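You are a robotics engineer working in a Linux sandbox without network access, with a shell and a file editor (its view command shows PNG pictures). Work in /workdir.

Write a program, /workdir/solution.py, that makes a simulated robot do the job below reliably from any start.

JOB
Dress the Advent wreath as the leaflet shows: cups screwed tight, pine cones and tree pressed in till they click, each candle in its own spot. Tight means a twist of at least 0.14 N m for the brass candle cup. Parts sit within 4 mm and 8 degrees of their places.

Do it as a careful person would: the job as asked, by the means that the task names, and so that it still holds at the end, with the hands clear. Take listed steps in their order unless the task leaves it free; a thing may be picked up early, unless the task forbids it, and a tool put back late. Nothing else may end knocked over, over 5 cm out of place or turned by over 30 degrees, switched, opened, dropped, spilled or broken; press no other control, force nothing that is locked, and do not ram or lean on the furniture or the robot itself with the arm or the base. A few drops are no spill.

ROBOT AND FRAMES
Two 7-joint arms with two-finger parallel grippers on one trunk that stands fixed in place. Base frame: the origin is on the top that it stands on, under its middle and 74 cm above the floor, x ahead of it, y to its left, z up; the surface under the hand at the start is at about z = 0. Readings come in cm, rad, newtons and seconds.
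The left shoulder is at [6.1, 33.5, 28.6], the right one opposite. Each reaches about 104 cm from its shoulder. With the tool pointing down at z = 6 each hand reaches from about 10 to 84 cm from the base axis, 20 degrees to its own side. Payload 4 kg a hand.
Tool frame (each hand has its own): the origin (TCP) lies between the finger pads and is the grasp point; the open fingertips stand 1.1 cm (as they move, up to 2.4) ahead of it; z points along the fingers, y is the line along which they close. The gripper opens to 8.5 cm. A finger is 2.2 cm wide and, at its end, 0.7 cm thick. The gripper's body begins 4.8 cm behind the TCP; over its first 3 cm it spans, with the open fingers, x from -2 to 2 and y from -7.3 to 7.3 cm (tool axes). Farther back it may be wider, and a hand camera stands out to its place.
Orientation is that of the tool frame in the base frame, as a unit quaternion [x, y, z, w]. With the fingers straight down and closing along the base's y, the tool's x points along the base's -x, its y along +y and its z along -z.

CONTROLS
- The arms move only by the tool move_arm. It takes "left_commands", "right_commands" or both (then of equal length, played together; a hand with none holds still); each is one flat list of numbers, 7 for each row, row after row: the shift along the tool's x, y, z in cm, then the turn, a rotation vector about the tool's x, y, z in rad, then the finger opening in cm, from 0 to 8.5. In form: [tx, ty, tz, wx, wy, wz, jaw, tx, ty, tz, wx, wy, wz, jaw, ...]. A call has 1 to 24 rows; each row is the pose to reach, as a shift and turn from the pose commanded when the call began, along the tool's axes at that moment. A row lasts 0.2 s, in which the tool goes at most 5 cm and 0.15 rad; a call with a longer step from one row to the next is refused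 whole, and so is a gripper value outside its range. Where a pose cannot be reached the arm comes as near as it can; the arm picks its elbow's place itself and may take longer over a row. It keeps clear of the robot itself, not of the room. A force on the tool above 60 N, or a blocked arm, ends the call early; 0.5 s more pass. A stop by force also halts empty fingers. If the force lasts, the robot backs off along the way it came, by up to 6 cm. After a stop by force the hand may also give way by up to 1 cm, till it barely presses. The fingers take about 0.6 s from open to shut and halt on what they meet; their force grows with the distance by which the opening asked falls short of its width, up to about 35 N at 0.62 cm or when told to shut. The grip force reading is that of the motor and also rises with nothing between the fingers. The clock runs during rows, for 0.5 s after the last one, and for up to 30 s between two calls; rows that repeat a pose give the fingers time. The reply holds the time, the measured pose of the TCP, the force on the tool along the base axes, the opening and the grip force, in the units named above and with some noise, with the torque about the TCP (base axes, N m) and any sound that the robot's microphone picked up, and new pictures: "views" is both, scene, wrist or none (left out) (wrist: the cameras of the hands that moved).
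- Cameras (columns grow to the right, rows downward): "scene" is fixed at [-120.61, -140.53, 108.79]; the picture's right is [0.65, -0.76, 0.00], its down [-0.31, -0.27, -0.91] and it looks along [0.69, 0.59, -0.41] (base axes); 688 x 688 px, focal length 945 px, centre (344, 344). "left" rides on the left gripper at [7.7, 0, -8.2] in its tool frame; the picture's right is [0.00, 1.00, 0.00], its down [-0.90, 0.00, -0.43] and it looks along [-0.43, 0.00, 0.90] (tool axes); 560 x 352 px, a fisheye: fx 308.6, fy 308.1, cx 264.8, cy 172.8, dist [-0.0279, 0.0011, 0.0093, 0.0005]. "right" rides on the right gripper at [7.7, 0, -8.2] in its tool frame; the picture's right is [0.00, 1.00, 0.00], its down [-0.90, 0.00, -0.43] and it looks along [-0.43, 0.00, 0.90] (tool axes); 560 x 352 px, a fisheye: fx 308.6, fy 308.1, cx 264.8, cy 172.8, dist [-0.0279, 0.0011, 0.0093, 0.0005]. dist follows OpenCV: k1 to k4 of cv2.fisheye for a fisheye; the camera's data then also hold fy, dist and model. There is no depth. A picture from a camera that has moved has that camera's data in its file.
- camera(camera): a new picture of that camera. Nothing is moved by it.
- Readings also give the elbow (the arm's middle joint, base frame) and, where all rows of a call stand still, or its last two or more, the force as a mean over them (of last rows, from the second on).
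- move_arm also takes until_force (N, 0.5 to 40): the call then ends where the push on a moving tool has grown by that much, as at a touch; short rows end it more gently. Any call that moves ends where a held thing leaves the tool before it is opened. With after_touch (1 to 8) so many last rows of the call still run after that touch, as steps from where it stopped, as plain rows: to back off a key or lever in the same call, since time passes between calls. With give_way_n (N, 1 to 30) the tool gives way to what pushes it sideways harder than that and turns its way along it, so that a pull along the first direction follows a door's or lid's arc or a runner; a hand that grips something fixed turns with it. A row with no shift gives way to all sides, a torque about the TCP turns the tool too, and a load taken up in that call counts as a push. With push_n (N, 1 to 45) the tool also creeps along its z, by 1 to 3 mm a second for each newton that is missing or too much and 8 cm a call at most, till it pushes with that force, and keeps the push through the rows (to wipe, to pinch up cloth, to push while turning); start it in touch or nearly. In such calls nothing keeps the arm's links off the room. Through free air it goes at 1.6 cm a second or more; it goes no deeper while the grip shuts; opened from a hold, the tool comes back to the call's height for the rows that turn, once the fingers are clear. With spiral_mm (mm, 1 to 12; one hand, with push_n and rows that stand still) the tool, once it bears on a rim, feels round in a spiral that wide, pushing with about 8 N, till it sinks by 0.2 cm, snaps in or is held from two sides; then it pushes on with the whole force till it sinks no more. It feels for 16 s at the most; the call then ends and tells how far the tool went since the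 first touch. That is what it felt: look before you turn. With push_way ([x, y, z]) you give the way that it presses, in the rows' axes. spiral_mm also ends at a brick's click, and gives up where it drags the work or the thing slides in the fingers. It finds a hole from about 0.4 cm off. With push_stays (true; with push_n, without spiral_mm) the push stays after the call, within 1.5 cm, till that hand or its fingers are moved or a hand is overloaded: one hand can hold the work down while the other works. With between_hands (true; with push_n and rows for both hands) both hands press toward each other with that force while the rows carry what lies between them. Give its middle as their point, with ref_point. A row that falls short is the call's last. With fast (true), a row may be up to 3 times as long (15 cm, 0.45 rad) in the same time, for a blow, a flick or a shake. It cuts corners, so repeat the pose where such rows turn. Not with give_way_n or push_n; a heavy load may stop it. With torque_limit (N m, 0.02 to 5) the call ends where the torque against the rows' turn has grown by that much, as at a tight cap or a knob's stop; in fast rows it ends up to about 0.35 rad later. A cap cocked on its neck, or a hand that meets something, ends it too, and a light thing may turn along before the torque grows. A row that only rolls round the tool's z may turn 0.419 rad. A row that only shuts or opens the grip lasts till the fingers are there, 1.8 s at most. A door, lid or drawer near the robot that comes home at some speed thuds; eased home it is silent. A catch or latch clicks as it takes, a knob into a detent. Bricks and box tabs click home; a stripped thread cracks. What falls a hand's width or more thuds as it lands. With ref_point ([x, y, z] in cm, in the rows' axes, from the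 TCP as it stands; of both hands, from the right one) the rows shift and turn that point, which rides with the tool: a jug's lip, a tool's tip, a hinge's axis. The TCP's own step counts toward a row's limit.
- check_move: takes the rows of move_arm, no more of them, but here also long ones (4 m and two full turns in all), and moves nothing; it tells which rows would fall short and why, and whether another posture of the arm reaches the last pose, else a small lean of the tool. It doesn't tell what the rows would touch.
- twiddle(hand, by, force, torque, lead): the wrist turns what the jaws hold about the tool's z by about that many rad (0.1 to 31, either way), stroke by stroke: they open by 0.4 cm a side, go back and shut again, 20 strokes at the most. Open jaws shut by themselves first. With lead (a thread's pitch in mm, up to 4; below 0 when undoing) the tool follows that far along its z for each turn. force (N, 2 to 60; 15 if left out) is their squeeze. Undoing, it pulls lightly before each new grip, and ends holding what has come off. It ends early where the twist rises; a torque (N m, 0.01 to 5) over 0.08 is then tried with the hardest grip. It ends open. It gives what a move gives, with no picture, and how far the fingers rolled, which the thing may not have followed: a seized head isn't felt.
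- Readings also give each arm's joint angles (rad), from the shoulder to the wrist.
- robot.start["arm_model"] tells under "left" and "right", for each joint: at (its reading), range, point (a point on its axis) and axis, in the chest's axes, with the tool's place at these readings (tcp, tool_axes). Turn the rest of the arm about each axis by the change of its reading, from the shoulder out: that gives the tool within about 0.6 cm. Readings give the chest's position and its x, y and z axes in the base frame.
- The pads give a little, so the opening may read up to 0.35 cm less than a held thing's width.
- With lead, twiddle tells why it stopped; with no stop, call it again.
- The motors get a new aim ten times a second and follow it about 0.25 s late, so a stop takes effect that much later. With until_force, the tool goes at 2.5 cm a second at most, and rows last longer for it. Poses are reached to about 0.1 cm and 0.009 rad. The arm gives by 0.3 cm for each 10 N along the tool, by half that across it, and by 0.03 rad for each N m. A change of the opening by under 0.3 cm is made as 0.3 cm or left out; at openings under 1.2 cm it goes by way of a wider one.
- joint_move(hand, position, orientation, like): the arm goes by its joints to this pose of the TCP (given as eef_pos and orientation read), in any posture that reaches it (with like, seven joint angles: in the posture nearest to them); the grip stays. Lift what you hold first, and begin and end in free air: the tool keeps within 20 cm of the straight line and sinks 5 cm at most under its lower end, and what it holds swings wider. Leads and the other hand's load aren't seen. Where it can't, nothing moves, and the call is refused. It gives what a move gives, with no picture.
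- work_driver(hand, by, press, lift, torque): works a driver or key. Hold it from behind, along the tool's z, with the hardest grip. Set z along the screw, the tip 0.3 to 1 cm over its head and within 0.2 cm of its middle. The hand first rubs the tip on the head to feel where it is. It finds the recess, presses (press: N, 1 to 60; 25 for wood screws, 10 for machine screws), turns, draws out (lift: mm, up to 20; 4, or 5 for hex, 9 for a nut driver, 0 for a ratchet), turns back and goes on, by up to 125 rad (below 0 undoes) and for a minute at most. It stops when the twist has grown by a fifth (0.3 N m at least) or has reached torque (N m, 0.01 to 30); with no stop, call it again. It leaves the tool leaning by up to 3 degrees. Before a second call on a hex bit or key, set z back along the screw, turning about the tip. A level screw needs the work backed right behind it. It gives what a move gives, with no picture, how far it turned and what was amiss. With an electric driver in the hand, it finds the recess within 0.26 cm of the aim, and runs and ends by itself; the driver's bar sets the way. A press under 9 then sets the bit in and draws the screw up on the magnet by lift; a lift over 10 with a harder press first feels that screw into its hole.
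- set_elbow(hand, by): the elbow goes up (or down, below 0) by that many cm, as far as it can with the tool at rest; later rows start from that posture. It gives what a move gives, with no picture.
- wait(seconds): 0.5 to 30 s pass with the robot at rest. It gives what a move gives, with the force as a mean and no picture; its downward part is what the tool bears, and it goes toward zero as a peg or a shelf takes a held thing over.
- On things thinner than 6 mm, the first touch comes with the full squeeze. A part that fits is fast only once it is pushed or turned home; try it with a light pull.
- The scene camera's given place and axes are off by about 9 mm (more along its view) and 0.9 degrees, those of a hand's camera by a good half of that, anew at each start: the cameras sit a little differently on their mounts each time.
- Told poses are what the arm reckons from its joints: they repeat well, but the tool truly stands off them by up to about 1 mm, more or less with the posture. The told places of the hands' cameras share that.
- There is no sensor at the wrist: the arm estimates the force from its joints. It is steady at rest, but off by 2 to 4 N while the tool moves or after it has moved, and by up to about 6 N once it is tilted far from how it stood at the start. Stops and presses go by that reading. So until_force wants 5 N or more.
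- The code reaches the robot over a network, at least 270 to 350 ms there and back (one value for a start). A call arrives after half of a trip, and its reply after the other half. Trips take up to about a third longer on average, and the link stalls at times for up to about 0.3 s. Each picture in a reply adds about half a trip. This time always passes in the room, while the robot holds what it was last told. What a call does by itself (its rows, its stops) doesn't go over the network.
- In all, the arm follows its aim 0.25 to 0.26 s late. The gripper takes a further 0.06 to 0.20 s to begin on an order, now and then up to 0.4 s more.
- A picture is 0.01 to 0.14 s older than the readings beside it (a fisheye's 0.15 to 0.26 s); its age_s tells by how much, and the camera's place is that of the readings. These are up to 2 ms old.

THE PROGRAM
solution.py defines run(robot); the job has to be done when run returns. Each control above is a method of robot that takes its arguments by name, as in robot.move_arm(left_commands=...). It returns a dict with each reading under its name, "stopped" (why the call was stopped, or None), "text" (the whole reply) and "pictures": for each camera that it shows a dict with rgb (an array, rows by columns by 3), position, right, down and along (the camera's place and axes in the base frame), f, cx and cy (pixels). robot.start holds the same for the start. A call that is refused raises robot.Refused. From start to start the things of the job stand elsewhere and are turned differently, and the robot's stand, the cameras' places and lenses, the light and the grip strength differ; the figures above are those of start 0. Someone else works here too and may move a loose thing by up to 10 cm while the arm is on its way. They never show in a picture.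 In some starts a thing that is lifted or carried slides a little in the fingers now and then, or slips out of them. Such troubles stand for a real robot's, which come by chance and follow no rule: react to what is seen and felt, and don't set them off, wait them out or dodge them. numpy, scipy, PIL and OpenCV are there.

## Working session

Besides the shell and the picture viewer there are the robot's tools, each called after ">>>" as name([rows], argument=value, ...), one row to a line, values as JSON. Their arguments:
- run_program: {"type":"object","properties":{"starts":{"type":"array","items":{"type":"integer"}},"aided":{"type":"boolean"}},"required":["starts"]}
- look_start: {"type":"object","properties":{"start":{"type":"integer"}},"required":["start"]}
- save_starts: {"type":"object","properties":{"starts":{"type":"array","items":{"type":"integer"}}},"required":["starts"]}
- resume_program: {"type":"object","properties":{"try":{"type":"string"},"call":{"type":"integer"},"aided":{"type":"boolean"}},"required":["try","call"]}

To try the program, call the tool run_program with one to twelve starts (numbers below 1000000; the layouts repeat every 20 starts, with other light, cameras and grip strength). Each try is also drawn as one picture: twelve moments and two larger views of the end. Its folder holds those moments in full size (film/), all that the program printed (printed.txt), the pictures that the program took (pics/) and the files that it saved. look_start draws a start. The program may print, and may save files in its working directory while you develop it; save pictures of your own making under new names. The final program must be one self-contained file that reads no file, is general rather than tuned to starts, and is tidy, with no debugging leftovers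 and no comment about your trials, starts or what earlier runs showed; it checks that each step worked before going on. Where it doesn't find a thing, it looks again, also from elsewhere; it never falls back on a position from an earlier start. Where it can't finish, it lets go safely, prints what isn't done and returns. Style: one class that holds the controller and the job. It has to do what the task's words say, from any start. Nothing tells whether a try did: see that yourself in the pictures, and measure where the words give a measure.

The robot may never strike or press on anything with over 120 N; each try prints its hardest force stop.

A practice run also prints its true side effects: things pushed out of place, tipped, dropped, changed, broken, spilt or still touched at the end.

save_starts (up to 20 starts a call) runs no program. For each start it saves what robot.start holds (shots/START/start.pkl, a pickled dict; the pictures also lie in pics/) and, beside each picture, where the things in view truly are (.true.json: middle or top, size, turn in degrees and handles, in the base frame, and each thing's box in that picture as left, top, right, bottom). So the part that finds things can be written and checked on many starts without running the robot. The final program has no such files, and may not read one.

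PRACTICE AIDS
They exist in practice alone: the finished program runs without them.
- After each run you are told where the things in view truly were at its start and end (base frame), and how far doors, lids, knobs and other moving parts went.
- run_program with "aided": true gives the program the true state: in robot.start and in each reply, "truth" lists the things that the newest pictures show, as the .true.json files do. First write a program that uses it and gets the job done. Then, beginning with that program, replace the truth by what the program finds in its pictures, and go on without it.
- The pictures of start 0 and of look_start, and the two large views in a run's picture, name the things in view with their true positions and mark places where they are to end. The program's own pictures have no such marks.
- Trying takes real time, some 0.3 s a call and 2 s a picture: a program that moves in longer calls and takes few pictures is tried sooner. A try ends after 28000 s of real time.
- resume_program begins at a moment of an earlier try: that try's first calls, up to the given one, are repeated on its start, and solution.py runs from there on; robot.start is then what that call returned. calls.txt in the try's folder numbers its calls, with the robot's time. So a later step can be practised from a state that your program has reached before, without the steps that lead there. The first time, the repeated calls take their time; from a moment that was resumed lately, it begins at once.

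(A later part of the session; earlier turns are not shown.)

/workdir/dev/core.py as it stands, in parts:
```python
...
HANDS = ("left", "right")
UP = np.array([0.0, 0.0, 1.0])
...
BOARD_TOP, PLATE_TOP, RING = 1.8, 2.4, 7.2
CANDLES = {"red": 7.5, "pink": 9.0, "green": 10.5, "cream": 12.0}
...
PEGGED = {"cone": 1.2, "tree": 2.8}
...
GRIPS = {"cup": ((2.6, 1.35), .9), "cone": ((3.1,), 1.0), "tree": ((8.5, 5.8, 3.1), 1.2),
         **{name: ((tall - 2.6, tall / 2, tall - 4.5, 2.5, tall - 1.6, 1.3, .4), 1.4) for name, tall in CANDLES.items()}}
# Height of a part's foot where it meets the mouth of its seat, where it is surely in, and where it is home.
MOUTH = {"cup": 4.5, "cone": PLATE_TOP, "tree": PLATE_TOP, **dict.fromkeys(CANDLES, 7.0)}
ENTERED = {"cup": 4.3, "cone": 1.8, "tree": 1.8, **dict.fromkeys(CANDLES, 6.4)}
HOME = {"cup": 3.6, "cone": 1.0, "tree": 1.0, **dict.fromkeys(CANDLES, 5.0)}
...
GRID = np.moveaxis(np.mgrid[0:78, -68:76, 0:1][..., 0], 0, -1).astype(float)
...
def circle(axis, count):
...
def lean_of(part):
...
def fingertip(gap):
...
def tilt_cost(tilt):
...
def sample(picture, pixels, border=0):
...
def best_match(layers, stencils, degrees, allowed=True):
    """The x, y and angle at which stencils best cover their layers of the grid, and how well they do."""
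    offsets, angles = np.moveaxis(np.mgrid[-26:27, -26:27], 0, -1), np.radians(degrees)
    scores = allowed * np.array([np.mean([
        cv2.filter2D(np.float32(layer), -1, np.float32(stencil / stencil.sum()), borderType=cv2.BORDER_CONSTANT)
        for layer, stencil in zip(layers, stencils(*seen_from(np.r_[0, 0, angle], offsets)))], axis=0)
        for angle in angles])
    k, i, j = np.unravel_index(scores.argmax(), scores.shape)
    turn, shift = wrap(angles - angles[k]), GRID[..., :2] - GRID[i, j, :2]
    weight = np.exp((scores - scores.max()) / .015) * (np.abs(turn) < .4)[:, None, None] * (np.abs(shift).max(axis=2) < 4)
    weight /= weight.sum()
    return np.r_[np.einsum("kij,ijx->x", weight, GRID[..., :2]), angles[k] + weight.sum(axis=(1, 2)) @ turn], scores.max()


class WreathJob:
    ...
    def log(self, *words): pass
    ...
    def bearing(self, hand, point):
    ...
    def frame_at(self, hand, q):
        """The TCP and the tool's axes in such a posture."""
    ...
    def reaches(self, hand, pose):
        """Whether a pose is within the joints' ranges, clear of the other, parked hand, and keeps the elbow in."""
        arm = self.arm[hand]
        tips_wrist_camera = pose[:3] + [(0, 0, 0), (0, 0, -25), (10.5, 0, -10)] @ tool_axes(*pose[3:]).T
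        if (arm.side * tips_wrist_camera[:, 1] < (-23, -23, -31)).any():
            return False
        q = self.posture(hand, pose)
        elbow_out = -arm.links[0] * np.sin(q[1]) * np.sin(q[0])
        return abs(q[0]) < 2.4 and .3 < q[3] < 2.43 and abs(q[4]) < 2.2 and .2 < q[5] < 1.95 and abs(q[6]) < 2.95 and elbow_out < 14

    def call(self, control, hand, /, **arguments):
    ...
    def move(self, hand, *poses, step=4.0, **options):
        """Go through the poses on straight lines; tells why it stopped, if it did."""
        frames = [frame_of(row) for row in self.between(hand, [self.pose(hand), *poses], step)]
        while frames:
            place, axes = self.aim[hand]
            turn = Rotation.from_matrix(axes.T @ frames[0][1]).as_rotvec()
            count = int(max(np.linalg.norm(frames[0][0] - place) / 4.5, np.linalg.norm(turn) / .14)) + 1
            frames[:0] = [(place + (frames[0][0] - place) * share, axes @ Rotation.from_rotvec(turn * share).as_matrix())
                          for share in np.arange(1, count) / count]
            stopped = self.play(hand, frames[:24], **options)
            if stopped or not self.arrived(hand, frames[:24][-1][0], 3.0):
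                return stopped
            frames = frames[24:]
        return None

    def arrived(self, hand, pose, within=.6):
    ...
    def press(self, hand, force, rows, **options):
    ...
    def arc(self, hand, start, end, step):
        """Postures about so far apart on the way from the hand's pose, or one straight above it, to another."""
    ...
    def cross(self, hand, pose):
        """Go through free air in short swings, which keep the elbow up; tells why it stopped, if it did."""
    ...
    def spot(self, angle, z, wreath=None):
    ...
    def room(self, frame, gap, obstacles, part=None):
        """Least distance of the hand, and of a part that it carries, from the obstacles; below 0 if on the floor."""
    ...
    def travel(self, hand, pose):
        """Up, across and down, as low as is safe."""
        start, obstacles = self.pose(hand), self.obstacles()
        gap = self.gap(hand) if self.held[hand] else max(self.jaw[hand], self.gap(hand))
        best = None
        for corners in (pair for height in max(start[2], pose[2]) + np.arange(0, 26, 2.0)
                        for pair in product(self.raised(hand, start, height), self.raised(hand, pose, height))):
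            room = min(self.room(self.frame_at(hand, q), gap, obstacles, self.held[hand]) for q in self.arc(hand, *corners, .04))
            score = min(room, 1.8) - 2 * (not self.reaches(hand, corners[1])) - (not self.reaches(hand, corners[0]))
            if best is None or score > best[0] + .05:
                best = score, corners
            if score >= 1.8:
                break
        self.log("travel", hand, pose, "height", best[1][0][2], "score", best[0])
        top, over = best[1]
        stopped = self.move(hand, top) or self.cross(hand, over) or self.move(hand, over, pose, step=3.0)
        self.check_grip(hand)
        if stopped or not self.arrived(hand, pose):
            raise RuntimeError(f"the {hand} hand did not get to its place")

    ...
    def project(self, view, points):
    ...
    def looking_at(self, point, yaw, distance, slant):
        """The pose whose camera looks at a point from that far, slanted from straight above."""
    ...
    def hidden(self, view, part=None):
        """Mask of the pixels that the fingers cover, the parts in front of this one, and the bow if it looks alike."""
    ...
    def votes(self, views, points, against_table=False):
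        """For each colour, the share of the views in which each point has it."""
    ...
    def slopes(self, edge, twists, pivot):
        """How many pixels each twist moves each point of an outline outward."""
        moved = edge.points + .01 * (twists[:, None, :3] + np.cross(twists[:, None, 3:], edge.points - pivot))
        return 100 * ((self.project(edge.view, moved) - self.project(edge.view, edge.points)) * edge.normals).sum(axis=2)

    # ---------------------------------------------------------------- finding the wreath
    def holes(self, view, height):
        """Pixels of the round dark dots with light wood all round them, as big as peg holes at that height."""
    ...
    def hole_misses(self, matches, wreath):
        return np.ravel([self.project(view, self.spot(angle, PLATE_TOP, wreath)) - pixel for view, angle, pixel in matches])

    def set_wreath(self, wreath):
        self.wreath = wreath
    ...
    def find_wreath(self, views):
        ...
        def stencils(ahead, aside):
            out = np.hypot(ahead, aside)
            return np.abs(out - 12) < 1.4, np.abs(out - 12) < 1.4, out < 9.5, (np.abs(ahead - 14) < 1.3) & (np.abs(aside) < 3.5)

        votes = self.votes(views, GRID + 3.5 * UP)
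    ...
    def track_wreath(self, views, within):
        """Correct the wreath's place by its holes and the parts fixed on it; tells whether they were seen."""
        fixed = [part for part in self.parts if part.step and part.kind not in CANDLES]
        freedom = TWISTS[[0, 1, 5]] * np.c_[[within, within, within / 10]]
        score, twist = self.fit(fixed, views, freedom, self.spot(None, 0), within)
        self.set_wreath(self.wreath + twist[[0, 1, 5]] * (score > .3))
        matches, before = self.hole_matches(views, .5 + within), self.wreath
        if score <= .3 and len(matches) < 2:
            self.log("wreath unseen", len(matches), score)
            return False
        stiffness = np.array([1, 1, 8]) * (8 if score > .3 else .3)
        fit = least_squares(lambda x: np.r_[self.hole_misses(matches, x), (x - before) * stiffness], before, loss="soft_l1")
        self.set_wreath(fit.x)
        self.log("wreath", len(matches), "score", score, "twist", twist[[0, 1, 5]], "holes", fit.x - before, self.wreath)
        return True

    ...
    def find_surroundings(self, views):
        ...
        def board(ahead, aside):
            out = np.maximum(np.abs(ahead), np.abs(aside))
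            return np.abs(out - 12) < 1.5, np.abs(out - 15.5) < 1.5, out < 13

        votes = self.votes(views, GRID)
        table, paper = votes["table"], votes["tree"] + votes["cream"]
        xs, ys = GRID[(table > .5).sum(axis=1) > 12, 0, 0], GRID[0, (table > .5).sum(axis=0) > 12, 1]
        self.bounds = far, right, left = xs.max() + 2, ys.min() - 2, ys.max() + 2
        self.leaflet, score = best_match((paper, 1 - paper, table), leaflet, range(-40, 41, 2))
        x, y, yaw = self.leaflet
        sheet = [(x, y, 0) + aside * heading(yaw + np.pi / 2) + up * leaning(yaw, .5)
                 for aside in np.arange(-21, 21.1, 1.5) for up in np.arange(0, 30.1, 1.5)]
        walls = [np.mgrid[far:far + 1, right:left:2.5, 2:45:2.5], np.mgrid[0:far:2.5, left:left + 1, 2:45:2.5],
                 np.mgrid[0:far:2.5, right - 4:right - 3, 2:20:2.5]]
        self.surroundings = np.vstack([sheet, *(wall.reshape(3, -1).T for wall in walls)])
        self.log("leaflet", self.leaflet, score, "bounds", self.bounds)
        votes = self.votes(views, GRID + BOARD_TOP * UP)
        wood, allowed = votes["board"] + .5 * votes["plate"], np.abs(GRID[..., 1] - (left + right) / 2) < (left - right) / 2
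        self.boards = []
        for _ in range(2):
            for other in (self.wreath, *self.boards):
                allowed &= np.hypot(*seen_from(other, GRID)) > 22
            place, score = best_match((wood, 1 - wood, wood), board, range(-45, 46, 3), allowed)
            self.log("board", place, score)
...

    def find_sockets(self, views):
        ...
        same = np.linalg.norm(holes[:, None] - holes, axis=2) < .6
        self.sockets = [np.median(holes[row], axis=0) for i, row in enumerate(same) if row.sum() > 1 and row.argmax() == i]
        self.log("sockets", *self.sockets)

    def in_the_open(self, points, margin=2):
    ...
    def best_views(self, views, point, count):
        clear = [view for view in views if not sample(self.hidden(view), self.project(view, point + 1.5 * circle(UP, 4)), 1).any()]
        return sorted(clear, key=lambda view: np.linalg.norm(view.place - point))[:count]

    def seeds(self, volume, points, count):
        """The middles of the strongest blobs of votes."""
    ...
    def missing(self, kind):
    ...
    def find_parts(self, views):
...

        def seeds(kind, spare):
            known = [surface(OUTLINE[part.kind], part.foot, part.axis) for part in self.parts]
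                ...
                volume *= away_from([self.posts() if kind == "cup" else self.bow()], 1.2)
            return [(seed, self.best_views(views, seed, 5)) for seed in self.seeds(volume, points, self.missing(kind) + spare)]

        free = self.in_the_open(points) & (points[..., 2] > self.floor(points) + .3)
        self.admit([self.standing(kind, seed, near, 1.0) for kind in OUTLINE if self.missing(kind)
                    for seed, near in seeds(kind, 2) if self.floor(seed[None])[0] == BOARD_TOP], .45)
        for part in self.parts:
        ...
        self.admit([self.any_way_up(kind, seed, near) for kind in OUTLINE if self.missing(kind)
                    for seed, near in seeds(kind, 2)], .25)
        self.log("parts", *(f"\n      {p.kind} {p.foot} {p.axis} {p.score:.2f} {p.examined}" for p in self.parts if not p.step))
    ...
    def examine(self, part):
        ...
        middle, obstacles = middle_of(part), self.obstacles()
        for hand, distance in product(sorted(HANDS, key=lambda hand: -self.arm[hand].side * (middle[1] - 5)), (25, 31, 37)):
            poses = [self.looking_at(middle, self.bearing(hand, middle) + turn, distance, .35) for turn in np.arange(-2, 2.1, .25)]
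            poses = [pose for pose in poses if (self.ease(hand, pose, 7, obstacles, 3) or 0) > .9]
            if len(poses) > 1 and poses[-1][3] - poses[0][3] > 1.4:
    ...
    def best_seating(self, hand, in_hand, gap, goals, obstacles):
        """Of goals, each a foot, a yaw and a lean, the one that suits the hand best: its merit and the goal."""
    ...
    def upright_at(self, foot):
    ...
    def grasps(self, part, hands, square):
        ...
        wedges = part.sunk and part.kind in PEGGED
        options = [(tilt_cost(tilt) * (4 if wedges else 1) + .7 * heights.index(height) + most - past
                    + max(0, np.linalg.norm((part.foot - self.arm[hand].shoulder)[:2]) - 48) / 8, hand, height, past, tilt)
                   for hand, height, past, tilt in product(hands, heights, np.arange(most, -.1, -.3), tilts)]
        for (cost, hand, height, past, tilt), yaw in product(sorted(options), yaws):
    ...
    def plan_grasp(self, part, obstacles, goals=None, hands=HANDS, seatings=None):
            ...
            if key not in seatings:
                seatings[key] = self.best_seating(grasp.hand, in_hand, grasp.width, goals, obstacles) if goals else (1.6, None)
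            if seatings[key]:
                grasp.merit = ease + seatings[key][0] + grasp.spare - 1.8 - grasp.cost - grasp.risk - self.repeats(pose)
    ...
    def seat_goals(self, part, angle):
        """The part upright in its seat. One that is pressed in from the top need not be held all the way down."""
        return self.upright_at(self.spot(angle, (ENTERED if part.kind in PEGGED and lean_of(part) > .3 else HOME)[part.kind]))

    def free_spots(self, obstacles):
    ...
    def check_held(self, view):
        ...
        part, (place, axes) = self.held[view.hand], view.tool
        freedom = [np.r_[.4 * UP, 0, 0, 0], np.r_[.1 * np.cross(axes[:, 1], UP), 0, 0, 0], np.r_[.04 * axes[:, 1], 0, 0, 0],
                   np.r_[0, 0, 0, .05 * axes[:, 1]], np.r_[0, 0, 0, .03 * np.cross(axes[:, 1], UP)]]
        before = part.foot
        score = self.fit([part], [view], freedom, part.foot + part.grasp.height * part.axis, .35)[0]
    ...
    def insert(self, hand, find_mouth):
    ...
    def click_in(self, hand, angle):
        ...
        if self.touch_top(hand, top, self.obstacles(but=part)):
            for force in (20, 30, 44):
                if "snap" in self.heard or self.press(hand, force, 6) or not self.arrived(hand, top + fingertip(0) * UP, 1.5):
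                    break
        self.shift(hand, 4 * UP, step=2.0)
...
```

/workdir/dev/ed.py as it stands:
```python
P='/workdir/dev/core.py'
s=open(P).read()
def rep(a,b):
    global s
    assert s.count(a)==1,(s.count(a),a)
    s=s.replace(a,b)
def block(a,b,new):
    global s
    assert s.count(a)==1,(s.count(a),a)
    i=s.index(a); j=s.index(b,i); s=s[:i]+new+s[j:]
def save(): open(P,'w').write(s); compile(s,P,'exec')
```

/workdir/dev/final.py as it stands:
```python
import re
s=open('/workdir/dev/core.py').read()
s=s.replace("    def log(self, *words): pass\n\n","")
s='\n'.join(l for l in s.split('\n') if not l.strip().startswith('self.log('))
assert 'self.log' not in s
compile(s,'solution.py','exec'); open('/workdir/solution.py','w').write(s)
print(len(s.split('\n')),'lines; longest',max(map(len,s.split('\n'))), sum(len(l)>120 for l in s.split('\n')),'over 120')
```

```bash
cd /workdir && cat > /tmp/tidy.py <<'E'
import sys; sys.path.insert(0,'/workdir/dev')
import ed
from ed import rep, save
rep('''         **{name: ((tall - 2.6, tall / 2, tall - 4.5, 2.5, tall - 1.6, 1.3, .4), 1.4) for name, tall in CANDLES.items()}}''',
'''         **{name: ((tall - 2.6, tall / 2, tall - 4.5, 2.5, tall - 1.6, 1.3, .4), 1.4)
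            for name, tall in CANDLES.items()}}''')
rep('''    weight = np.exp((scores - scores.max()) / .015) * (np.abs(turn) < .4)[:, None, None] * (np.abs(shift).max(axis=2) < 4)
    weight /= weight.sum()
    return np.r_[np.einsum("kij,ijx->x", weight, GRID[..., :2]), angles[k] + weight.sum(axis=(1, 2)) @ turn], scores.max()
''','''    near = (np.abs(turn) < .4)[:, None, None] * (np.abs(shift).max(axis=2) < 4)
    weight = np.exp((scores - scores.max()) / .015) * near
    weight /= weight.sum()
    place = np.einsum("kij,ijx->x", weight, GRID[..., :2])
    return np.r_[place, angles[k] + weight.sum(axis=(1, 2)) @ turn], scores.max()
''')
rep('''        return abs(q[0]) < 2.4 and .3 < q[3] < 2.43 and abs(q[4]) < 2.2 and .2 < q[5] < 1.95 and abs(q[6]) < 2.95 and elbow_out < 14
''','''        in_range = abs(q[0]) < 2.4 and .3 < q[3] < 2.43 and abs(q[4]) < 2.2 and .2 < q[5] < 1.95 and abs(q[6]) < 2.95
        return in_range and elbow_out < 14
''')
rep('''            turn = Rotation.from_matrix(axes.T @ frames[0][1]).as_rotvec()
            count = int(max(np.linalg.norm(frames[0][0] - place) / 4.5, np.linalg.norm(turn) / .14)) + 1
            frames[:0] = [(place + (frames[0][0] - place) * share, axes @ Rotation.from_rotvec(turn * share).as_matrix())
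''','''            shift, turn = frames[0][0] - place, Rotation.from_matrix(axes.T @ frames[0][1]).as_rotvec()
            count = int(max(np.linalg.norm(shift) / 4.5, np.linalg.norm(turn) / .14)) + 1
            frames[:0] = [(place + shift * share, axes @ Rotation.from_rotvec(turn * share).as_matrix())
''')
rep('''            room = min(self.room(self.frame_at(hand, q), gap, obstacles, self.held[hand]) for q in self.arc(hand, *corners, .04))
''','''            room = min(self.room(self.frame_at(hand, q), gap, obstacles, self.held[hand])
                       for q in self.arc(hand, *corners, .04))
''')
rep('''        return 100 * ((self.project(edge.view, moved) - self.project(edge.view, edge.points)) * edge.normals).sum(axis=2)
''','''        shifts = self.project(edge.view, moved) - self.project(edge.view, edge.points)
        return 100 * (shifts * edge.normals).sum(axis=2)
''')
rep('''        return np.ravel([self.project(view, self.spot(angle, PLATE_TOP, wreath)) - pixel for view, angle, pixel in matches])
''','''        return np.ravel([self.project(view, self.spot(angle, PLATE_TOP, wreath)) - pixel
                         for view, angle, pixel in matches])
''')
rep('''            return np.abs(out - 12) < 1.4, np.abs(out - 12) < 1.4, out < 9.5, (np.abs(ahead - 14) < 1.3) & (np.abs(aside) < 3.5)
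''','''            ring = np.abs(out - 12) < 1.4
            return ring, ring, out < 9.5, (np.abs(ahead - 14) < 1.3) & (np.abs(aside) < 3.5)
''')
rep('''        fit = least_squares(lambda x: np.r_[self.hole_misses(matches, x), (x - before) * stiffness], before, loss="soft_l1")
''','''        fit = least_squares(lambda x: np.r_[self.hole_misses(matches, x), (x - before) * stiffness],
                            before, loss="soft_l1")
''')
rep('''        wood, allowed = votes["board"] + .5 * votes["plate"], np.abs(GRID[..., 1] - (left + right) / 2) < (left - right) / 2
''','''        wood = votes["board"] + .5 * votes["plate"]
        allowed = (right < GRID[..., 1]) & (GRID[..., 1] < left)
''')
rep('''        self.leaflet, score = best_match((paper, 1 - paper, table), leaflet, range(-40, 41, 2))
        x, y, yaw = self.leaflet
''','''        self.leaflet = x, y, yaw = best_match((paper, 1 - paper, table), leaflet, range(-40, 41, 2))[0]
''')
rep('''self.log("leaflet", self.leaflet, score, "bounds", self.bounds)''','''self.log("leaflet", self.leaflet, "bounds", self.bounds)''')
rep('''        self.sockets = [np.median(holes[row], axis=0) for i, row in enumerate(same) if row.sum() > 1 and row.argmax() == i]
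''','''        self.sockets = [np.median(holes[row], axis=0) for i, row in enumerate(same)
                        if row.sum() > 1 and row.argmax() == i]
''')
rep('''        clear = [view for view in views if not sample(self.hidden(view), self.project(view, point + 1.5 * circle(UP, 4)), 1).any()]
''','''        around = point + 1.5 * circle(UP, 4)
        clear = [view for view in views if not sample(self.hidden(view), self.project(view, around), 1).any()]
''')
rep('''            return [(seed, self.best_views(views, seed, 5)) for seed in self.seeds(volume, points, self.missing(kind) + spare)]
''','''            return [(seed, self.best_views(views, seed, 5))
                    for seed in self.seeds(volume, points, self.missing(kind) + 2)]
''')
rep('''        def seeds(kind, spare):''','''        def sightings(kind):''')
rep('''for seed, near in seeds(kind, 2) if self.floor''','''for seed, near in sightings(kind) if self.floor''')
rep('''for seed, near in seeds(kind, 2)], .25)''','''for seed, near in sightings(kind)], .25)''')
rep('''        for hand, distance in product(sorted(HANDS, key=lambda hand: -self.arm[hand].side * (middle[1] - 5)), (25, 31, 37)):
            poses = [self.looking_at(middle, self.bearing(hand, middle) + turn, distance, .35) for turn in np.arange(-2, 2.1, .25)]
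''','''        for hand, distance in product(HANDS if middle[1] > 5 else HANDS[::-1], (25, 31, 37)):
            yaws = self.bearing(hand, middle) + np.arange(-2, 2.1, .25)
            poses = [self.looking_at(middle, yaw, distance, .35) for yaw in yaws]
''')
rep('''        options = [(tilt_cost(tilt) * (4 if wedges else 1) + .7 * heights.index(height) + most - past
                    + max(0, np.linalg.norm((part.foot - self.arm[hand].shoulder)[:2]) - 48) / 8, hand, height, past, tilt)
''','''        stretch = {hand: max(0, np.linalg.norm((part.foot - self.arm[hand].shoulder)[:2]) - 48) / 8 for hand in hands}
        options = [(tilt_cost(tilt) * (4 if wedges else 1) + .7 * heights.index(height) + most - past + stretch[hand],
                    hand, height, past, tilt)
''')
rep('''                seatings[key] = self.best_seating(grasp.hand, in_hand, grasp.width, goals, obstacles) if goals else (1.6, None)
''','''                seatings[key] = (self.best_seating(grasp.hand, in_hand, grasp.width, goals, obstacles) if goals
                                 else (1.6, None))
''')
rep('''        return self.upright_at(self.spot(angle, (ENTERED if part.kind in PEGGED and lean_of(part) > .3 else HOME)[part.kind]))
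''','''        heights = ENTERED if part.kind in PEGGED and lean_of(part) > .3 else HOME
        return self.upright_at(self.spot(angle, heights[part.kind]))
''')
rep('''        freedom = [np.r_[.4 * UP, 0, 0, 0], np.r_[.1 * np.cross(axes[:, 1], UP), 0, 0, 0], np.r_[.04 * axes[:, 1], 0, 0, 0],
                   np.r_[0, 0, 0, .05 * axes[:, 1]], np.r_[0, 0, 0, .03 * np.cross(axes[:, 1], UP)]]
''','''        closing, aside = axes[:, 1], np.cross(axes[:, 1], UP)
        freedom = [np.r_[.4 * UP, 0, 0, 0], np.r_[.1 * aside, 0, 0, 0], np.r_[.04 * closing, 0, 0, 0],
                   np.r_[0, 0, 0, .05 * closing], np.r_[0, 0, 0, .03 * aside]]
''')
rep('''            for force in (20, 30, 44):
                if "snap" in self.heard or self.press(hand, force, 6) or not self.arrived(hand, top + fingertip(0) * UP, 1.5):
''','''            on_top = top + fingertip(0) * UP
            for force in (20, 30, 44):
                if "snap" in self.heard or self.press(hand, force, 6) or not self.arrived(hand, on_top, 1.5):
''')
save()
E
python3 /tmp/tidy.py && python3 dev/final.py && cat /tmp/s1.py && (time timeout 550 python3 /tmp/s1.py 030_start40 | tail -30)
```

```text
1456 lines; longest 120 0 over 120
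import sys; sys.path.insert(0,'/workdir/dev')
from off import *
from multiprocessing import Pool
def one(run):
    out=[]
    J,V=load(run); SV=[v for v in V if v.tag.startswith('survey')]
    for k in range(0,len(SV)-11,12):
        H=SV[k:k+12]; nxt=[v for v in V if v.call>H[-1].call and not v.tag.startswith('calib')]
        if not nxt: continue
        w=nxt[0]; J.wreath=w.wreath
        for h in HANDS: J.table[h]=table_tint([v for v in H if v.hand==h])
        J.parts=[NS(**p) for p in w.parts if p['step']]
        J.find_surroundings(H); J.find_parts(H); T=things(H); bad=[]
        for p in J.parts:
            if p.step: continue
            e=min((np.linalg.norm(np.array(t['centre'])-middle_of(p)) for t in T if KIND.get(t['name'])==p.kind),default=99)
            if e>.6: bad.append((p.kind,middle_of(p),round(e,1),round(p.score,2)))
        out.append(f"{run[-12:]} {k//12} missing {[q for q in OUTLINE if J.missing(q)]} minscore {min((p.score for p in J.parts if not p.step),default=9):.2f} {bad}")
    return '\n'.join(out)
if __name__=='__main__':
    for r in Pool(2).imap(one,sorted(sum((glob.glob(f'/workdir/runs/{a}*') for a in sys.argv[1:]),[]))): print(r,flush=True)
030_start406 0 missing [] minscore 0.50 []
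030_start407 0 missing [] minscore 0.53 []
030_start408 0 missing [] minscore 0.52 []
030_start409 0 missing [] minscore 0.53 []
030_start409 1 missing [] minscore 0.50 []
real	0m10.874s
user	0m17.347s
sys	0m0.208s
```

```bash
cd /workdir && ls runs | tail -40; cat /tmp/w1.py; cat dev/hooks.py
```

```text
025_start50
025_start53
025_start57
026_start54
027_start54
028_start54
029_start300
029_start301
029_start302
029_start303
029_start304
029_start305
029_start311
029_start312
029_start314
029_start316
029_start317
029_start319
030_start406
030_start407
030_start408
030_start409
030_start410
030_start413
030_start415
030_start418
030_start419
030_start424
030_start431
030_start437
031_start500
031_start502
031_start505
031_start507
031_start511
031_start512
031_start514
031_start516
031_start517
031_start518
import sys,re; sys.path.insert(0,'/workdir/dev')
from off import *
from multiprocessing import Pool
def one(a):
    run,n,kind,angle=a.split(':'); n=int(n); J,V=load(run)
    E=[v for v in V if v.call>n and v.tag.startswith('examine')][:3]; nx=V[E[-1].index+1]
    J,V,v=at_call(run,E[-1].call); J.find_sockets([w for w in V if w.tag.startswith('survey') and w.call<=E[-1].call][-12:]); state(J,V[nx.index])
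    p=[p for p in J.parts if p.kind==kind and not p.step][-1]; t=time.time()
    W=J.ways_on(p,eval(angle)); s=f'{a} @{E[-1].call} {p.foot} {p.axis} {time.time()-t:.0f}s'
    for m,f,*g in W:
        if g: g=g[0]; s+=f'\n    {f.__name__} {m:.1f} {g.hand} h{g.height} w{g.width:.1f} risk{g.risk:.1f} spare{g.spare} {g.offset}'
    return s
if __name__=='__main__':
    for s in Pool(2).imap(one,sys.argv[1:]): print(s,flush=True)


# ======================= development only =======================
import pickle, traceback, time
np.set_printoptions(precision=2, suppress=True, linewidth=200)
KIND = {'brass candle cup': 'cup', 'pine cone': 'cone', 'white wooden tree': 'tree', **{c + ' advent candle': c for c in CANDLES}}


LOG = open('log.txt', 'w', buffering=1)
def note(*w):
    line = ' '.join(str(x) for x in w); LOG.write(line + '\n')
    if any(k in line for k in ('LOST', 'MOVED', 'Traceback', 'WRONG')): print(line[:1500] if 'Traceback' in line else line[:150])


class Spy:
    def __init__(s, robot):
        s.r = robot; s.start = robot.start; s.Refused = robot.Refused; s.truth = robot.start.get('truth'); s.n = 0
    def __getattr__(s, name):
        f = getattr(s.r, name)
        def g(**k):
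            r = f(**k); s.n += 1
            if r.get('truth') and name == 'camera': s.truth = r['truth']
            if r.get('stopped') and 'as much as was asked' not in r['stopped']: note('   STOP', s.n, name, r['stopped'])
            for hd, sg in (('left', 1), ('right', -1)):
                if hd + '_elbow' in r and sg * r[hd + '_elbow'][1] > 48.5: note('   ELBOW', s.n, name, hd, r[hd + '_elbow'], r[hd + '_joint angles'])
            if r.get('heard'): note('   HEARD', s.n, r['heard'])
            return r
        return g


class Dev(WreathJob):
    def __init__(self, robot):
        self.views = []
        super().__init__(Spy(robot))
    def log(self, *w):
        note(f"[{self.robot.n} {self.now['clock']:.0f}]", *[(round(x, 2) if isinstance(x, float) else x) for x in w])
    def locate(self, hand, part, within):
        self.log('F', within, self.now[hand + '_wrist_force'], self.now[hand + '_torque'])
        return super().locate(hand, part, within)
    def press(self, hand, force, rows, **options):
        r = super().press(hand, force, rows, **options)
        self.log("press", force, options, self.measured(hand)[0], self.now[hand + "_wrist_force"], self.heard)
        return r
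    def swing(self, hand, q):
        d = np.abs(self.posture(hand, self.pose(hand)) - self.now[hand + "_joint angles"]).max()
        r = super().swing(hand, q); e = np.abs(q - self.now[hand + "_joint angles"]).max()
        if e > .3: self.log('DRIFT before', d, 'after', e, hand, q)
        return r
    def look(self, hand):
        import sys, copy
        v = super().look(hand)
        f = sys._getframe(1)
        d = dict(v.__dict__); d['rgb'] = cv2.imencode('.jpg', v.rgb, [cv2.IMWRITE_JPEG_QUALITY, 98, cv2.IMWRITE_JPEG_SAMPLING_FACTOR, cv2.IMWRITE_JPEG_SAMPLING_FACTOR_444])[1]
        d.update(truth=self.robot.truth, tag=f'{f.f_code.co_name}:{f.f_lineno}', call=self.robot.n, mount=self.mount[hand].copy(),
                 wreath=copy.copy(self.wreath), held={h: p and (p.kind, p.in_hand) for h, p in self.held.items()},
                 parts=copy.deepcopy([p.__dict__ for p in self.parts]))
        v.index = len(self.views); self.views.append(d)
        p = self.held[hand]
        if p is not None and self.robot.truth:
            place, axes = self.measured(hand); mid = place + axes @ (p.in_hand[0] + p.in_hand[1] * OUTLINE[p.kind][-1][0] / 2)
            T = [t for t in self.robot.truth if KIND.get(t['name']) == p.kind]
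            if T:
                t = min(T, key=lambda t: np.linalg.norm(np.array(t['centre']) - mid)); e = axes.T @ (np.array(t['centre']) - mid)
                self.log('   view', v.index, d['tag'], 'true-in-hand err', e, 'tilt', t['tilt'], 'vs', round(np.degrees(np.arccos(np.clip((axes @ p.in_hand[1])[2], -1, 1)))), 'gap', v.gap, 'BIG' if np.linalg.norm(e) > .25 else '')
        return v
    def run(self):
        try:
            super().run()
        except Exception:
            note(traceback.format_exc())
        finally:
            pickle.dump(dict(views=self.views, mount=self.mount), open('log.pkl', 'wb'))
            print('END', self.robot.n)


def run(robot):
    Dev(robot).run()
```

```bash
cd /workdir && grep -n "examined" runs/031_start500/log.txt | head -4; python3 - <<'E'
import ast,builtins,sys
src=open('solution.py').read(); t=ast.parse(src)
import symtable
top=symtable.symtable(src,'s','exec')
g={s.get_name() for s in top.get_symbols() if s.is_assigned() or s.is_imported() or s.is_namespace()}
used=set()
def walk(tb):
    for s in tb.get_symbols():
        if s.is_global() and s.is_referenced():
            used.add(s.get_name())
            if s.get_name() not in g and not hasattr(builtins,s.get_name()): print('UNDEF',tb.get_name(),s.get_name())
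    for c in tb.get_children(): walk(c)
walk(top)
print('unused globals',g-used)
for f in ast.walk(t):
    if isinstance(f,ast.FunctionDef):
        st={n.id for n in ast.walk(f) if isinstance(n,ast.Name) and isinstance(n.ctx,ast.Store)}|{a.arg for a in f.args.args}
        ld={n.id for n in ast.walk(f) if isinstance(n,ast.Name) and isinstance(n.ctx,ast.Load)}
        if st-ld-{'_'}: print(f.name,st-ld-{'_'})
cls=[n for n in t.body if isinstance(n,ast.ClassDef)][0]
attrs={n.attr for n in ast.walk(t) if isinstance(n,ast.Attribute) and isinstance(n.ctx,ast.Load)}
print('unused methods',[f.name for f in cls.body if isinstance(f,ast.FunctionDef) and f.name not in attrs])
E
```

```text
166:[179 356] examined cup [ 28.66 -18.87   2.42] [ 0.49 -0.52  0.7 ] 0.62
385:[426 1149] examined tree [37.39 22.07 -0.04] [-0. -0.  1.] 0.74
484:[539 1364] examined cone [13.87 -4.63  2.1 ] [-0.56 -0.8  -0.24] 0.38
524:[587 1468] examined cone [ 49.   -17.83   2.11] [ 0.73  0.64 -0.23] 0.42
unused globals {'run'}
looking_at {'self'}
seeds {'self'}
holding_pose {'self'}
upright_at {'self'}
grasp_pose {'self'}
unused methods ['__init__']
```

```bash
cd /workdir && python3 /tmp/w1.py 031_start500:150:cup:45 031_start500:520:cone:90
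```

```text
031_start500:150:cup:45 @179 [ 28.66 -18.87   2.42] [ 0.49 -0.52  0.7 ] 5s
    pick 0.6 right h2.6 w3.0 risk0.2 spare1.8 [ 1.9  -2.02  3.4  -0.82  0.52]
031_start500:520:cone:90 @539 [13.87 -4.63  2.1 ] [-0.56 -0.8  -0.24] 1s
    clear_away -5.0 left h3.1 w2.9 risk0.1 spare1.8 [-1.83 -2.83  0.66 -1.92  0.26]
```

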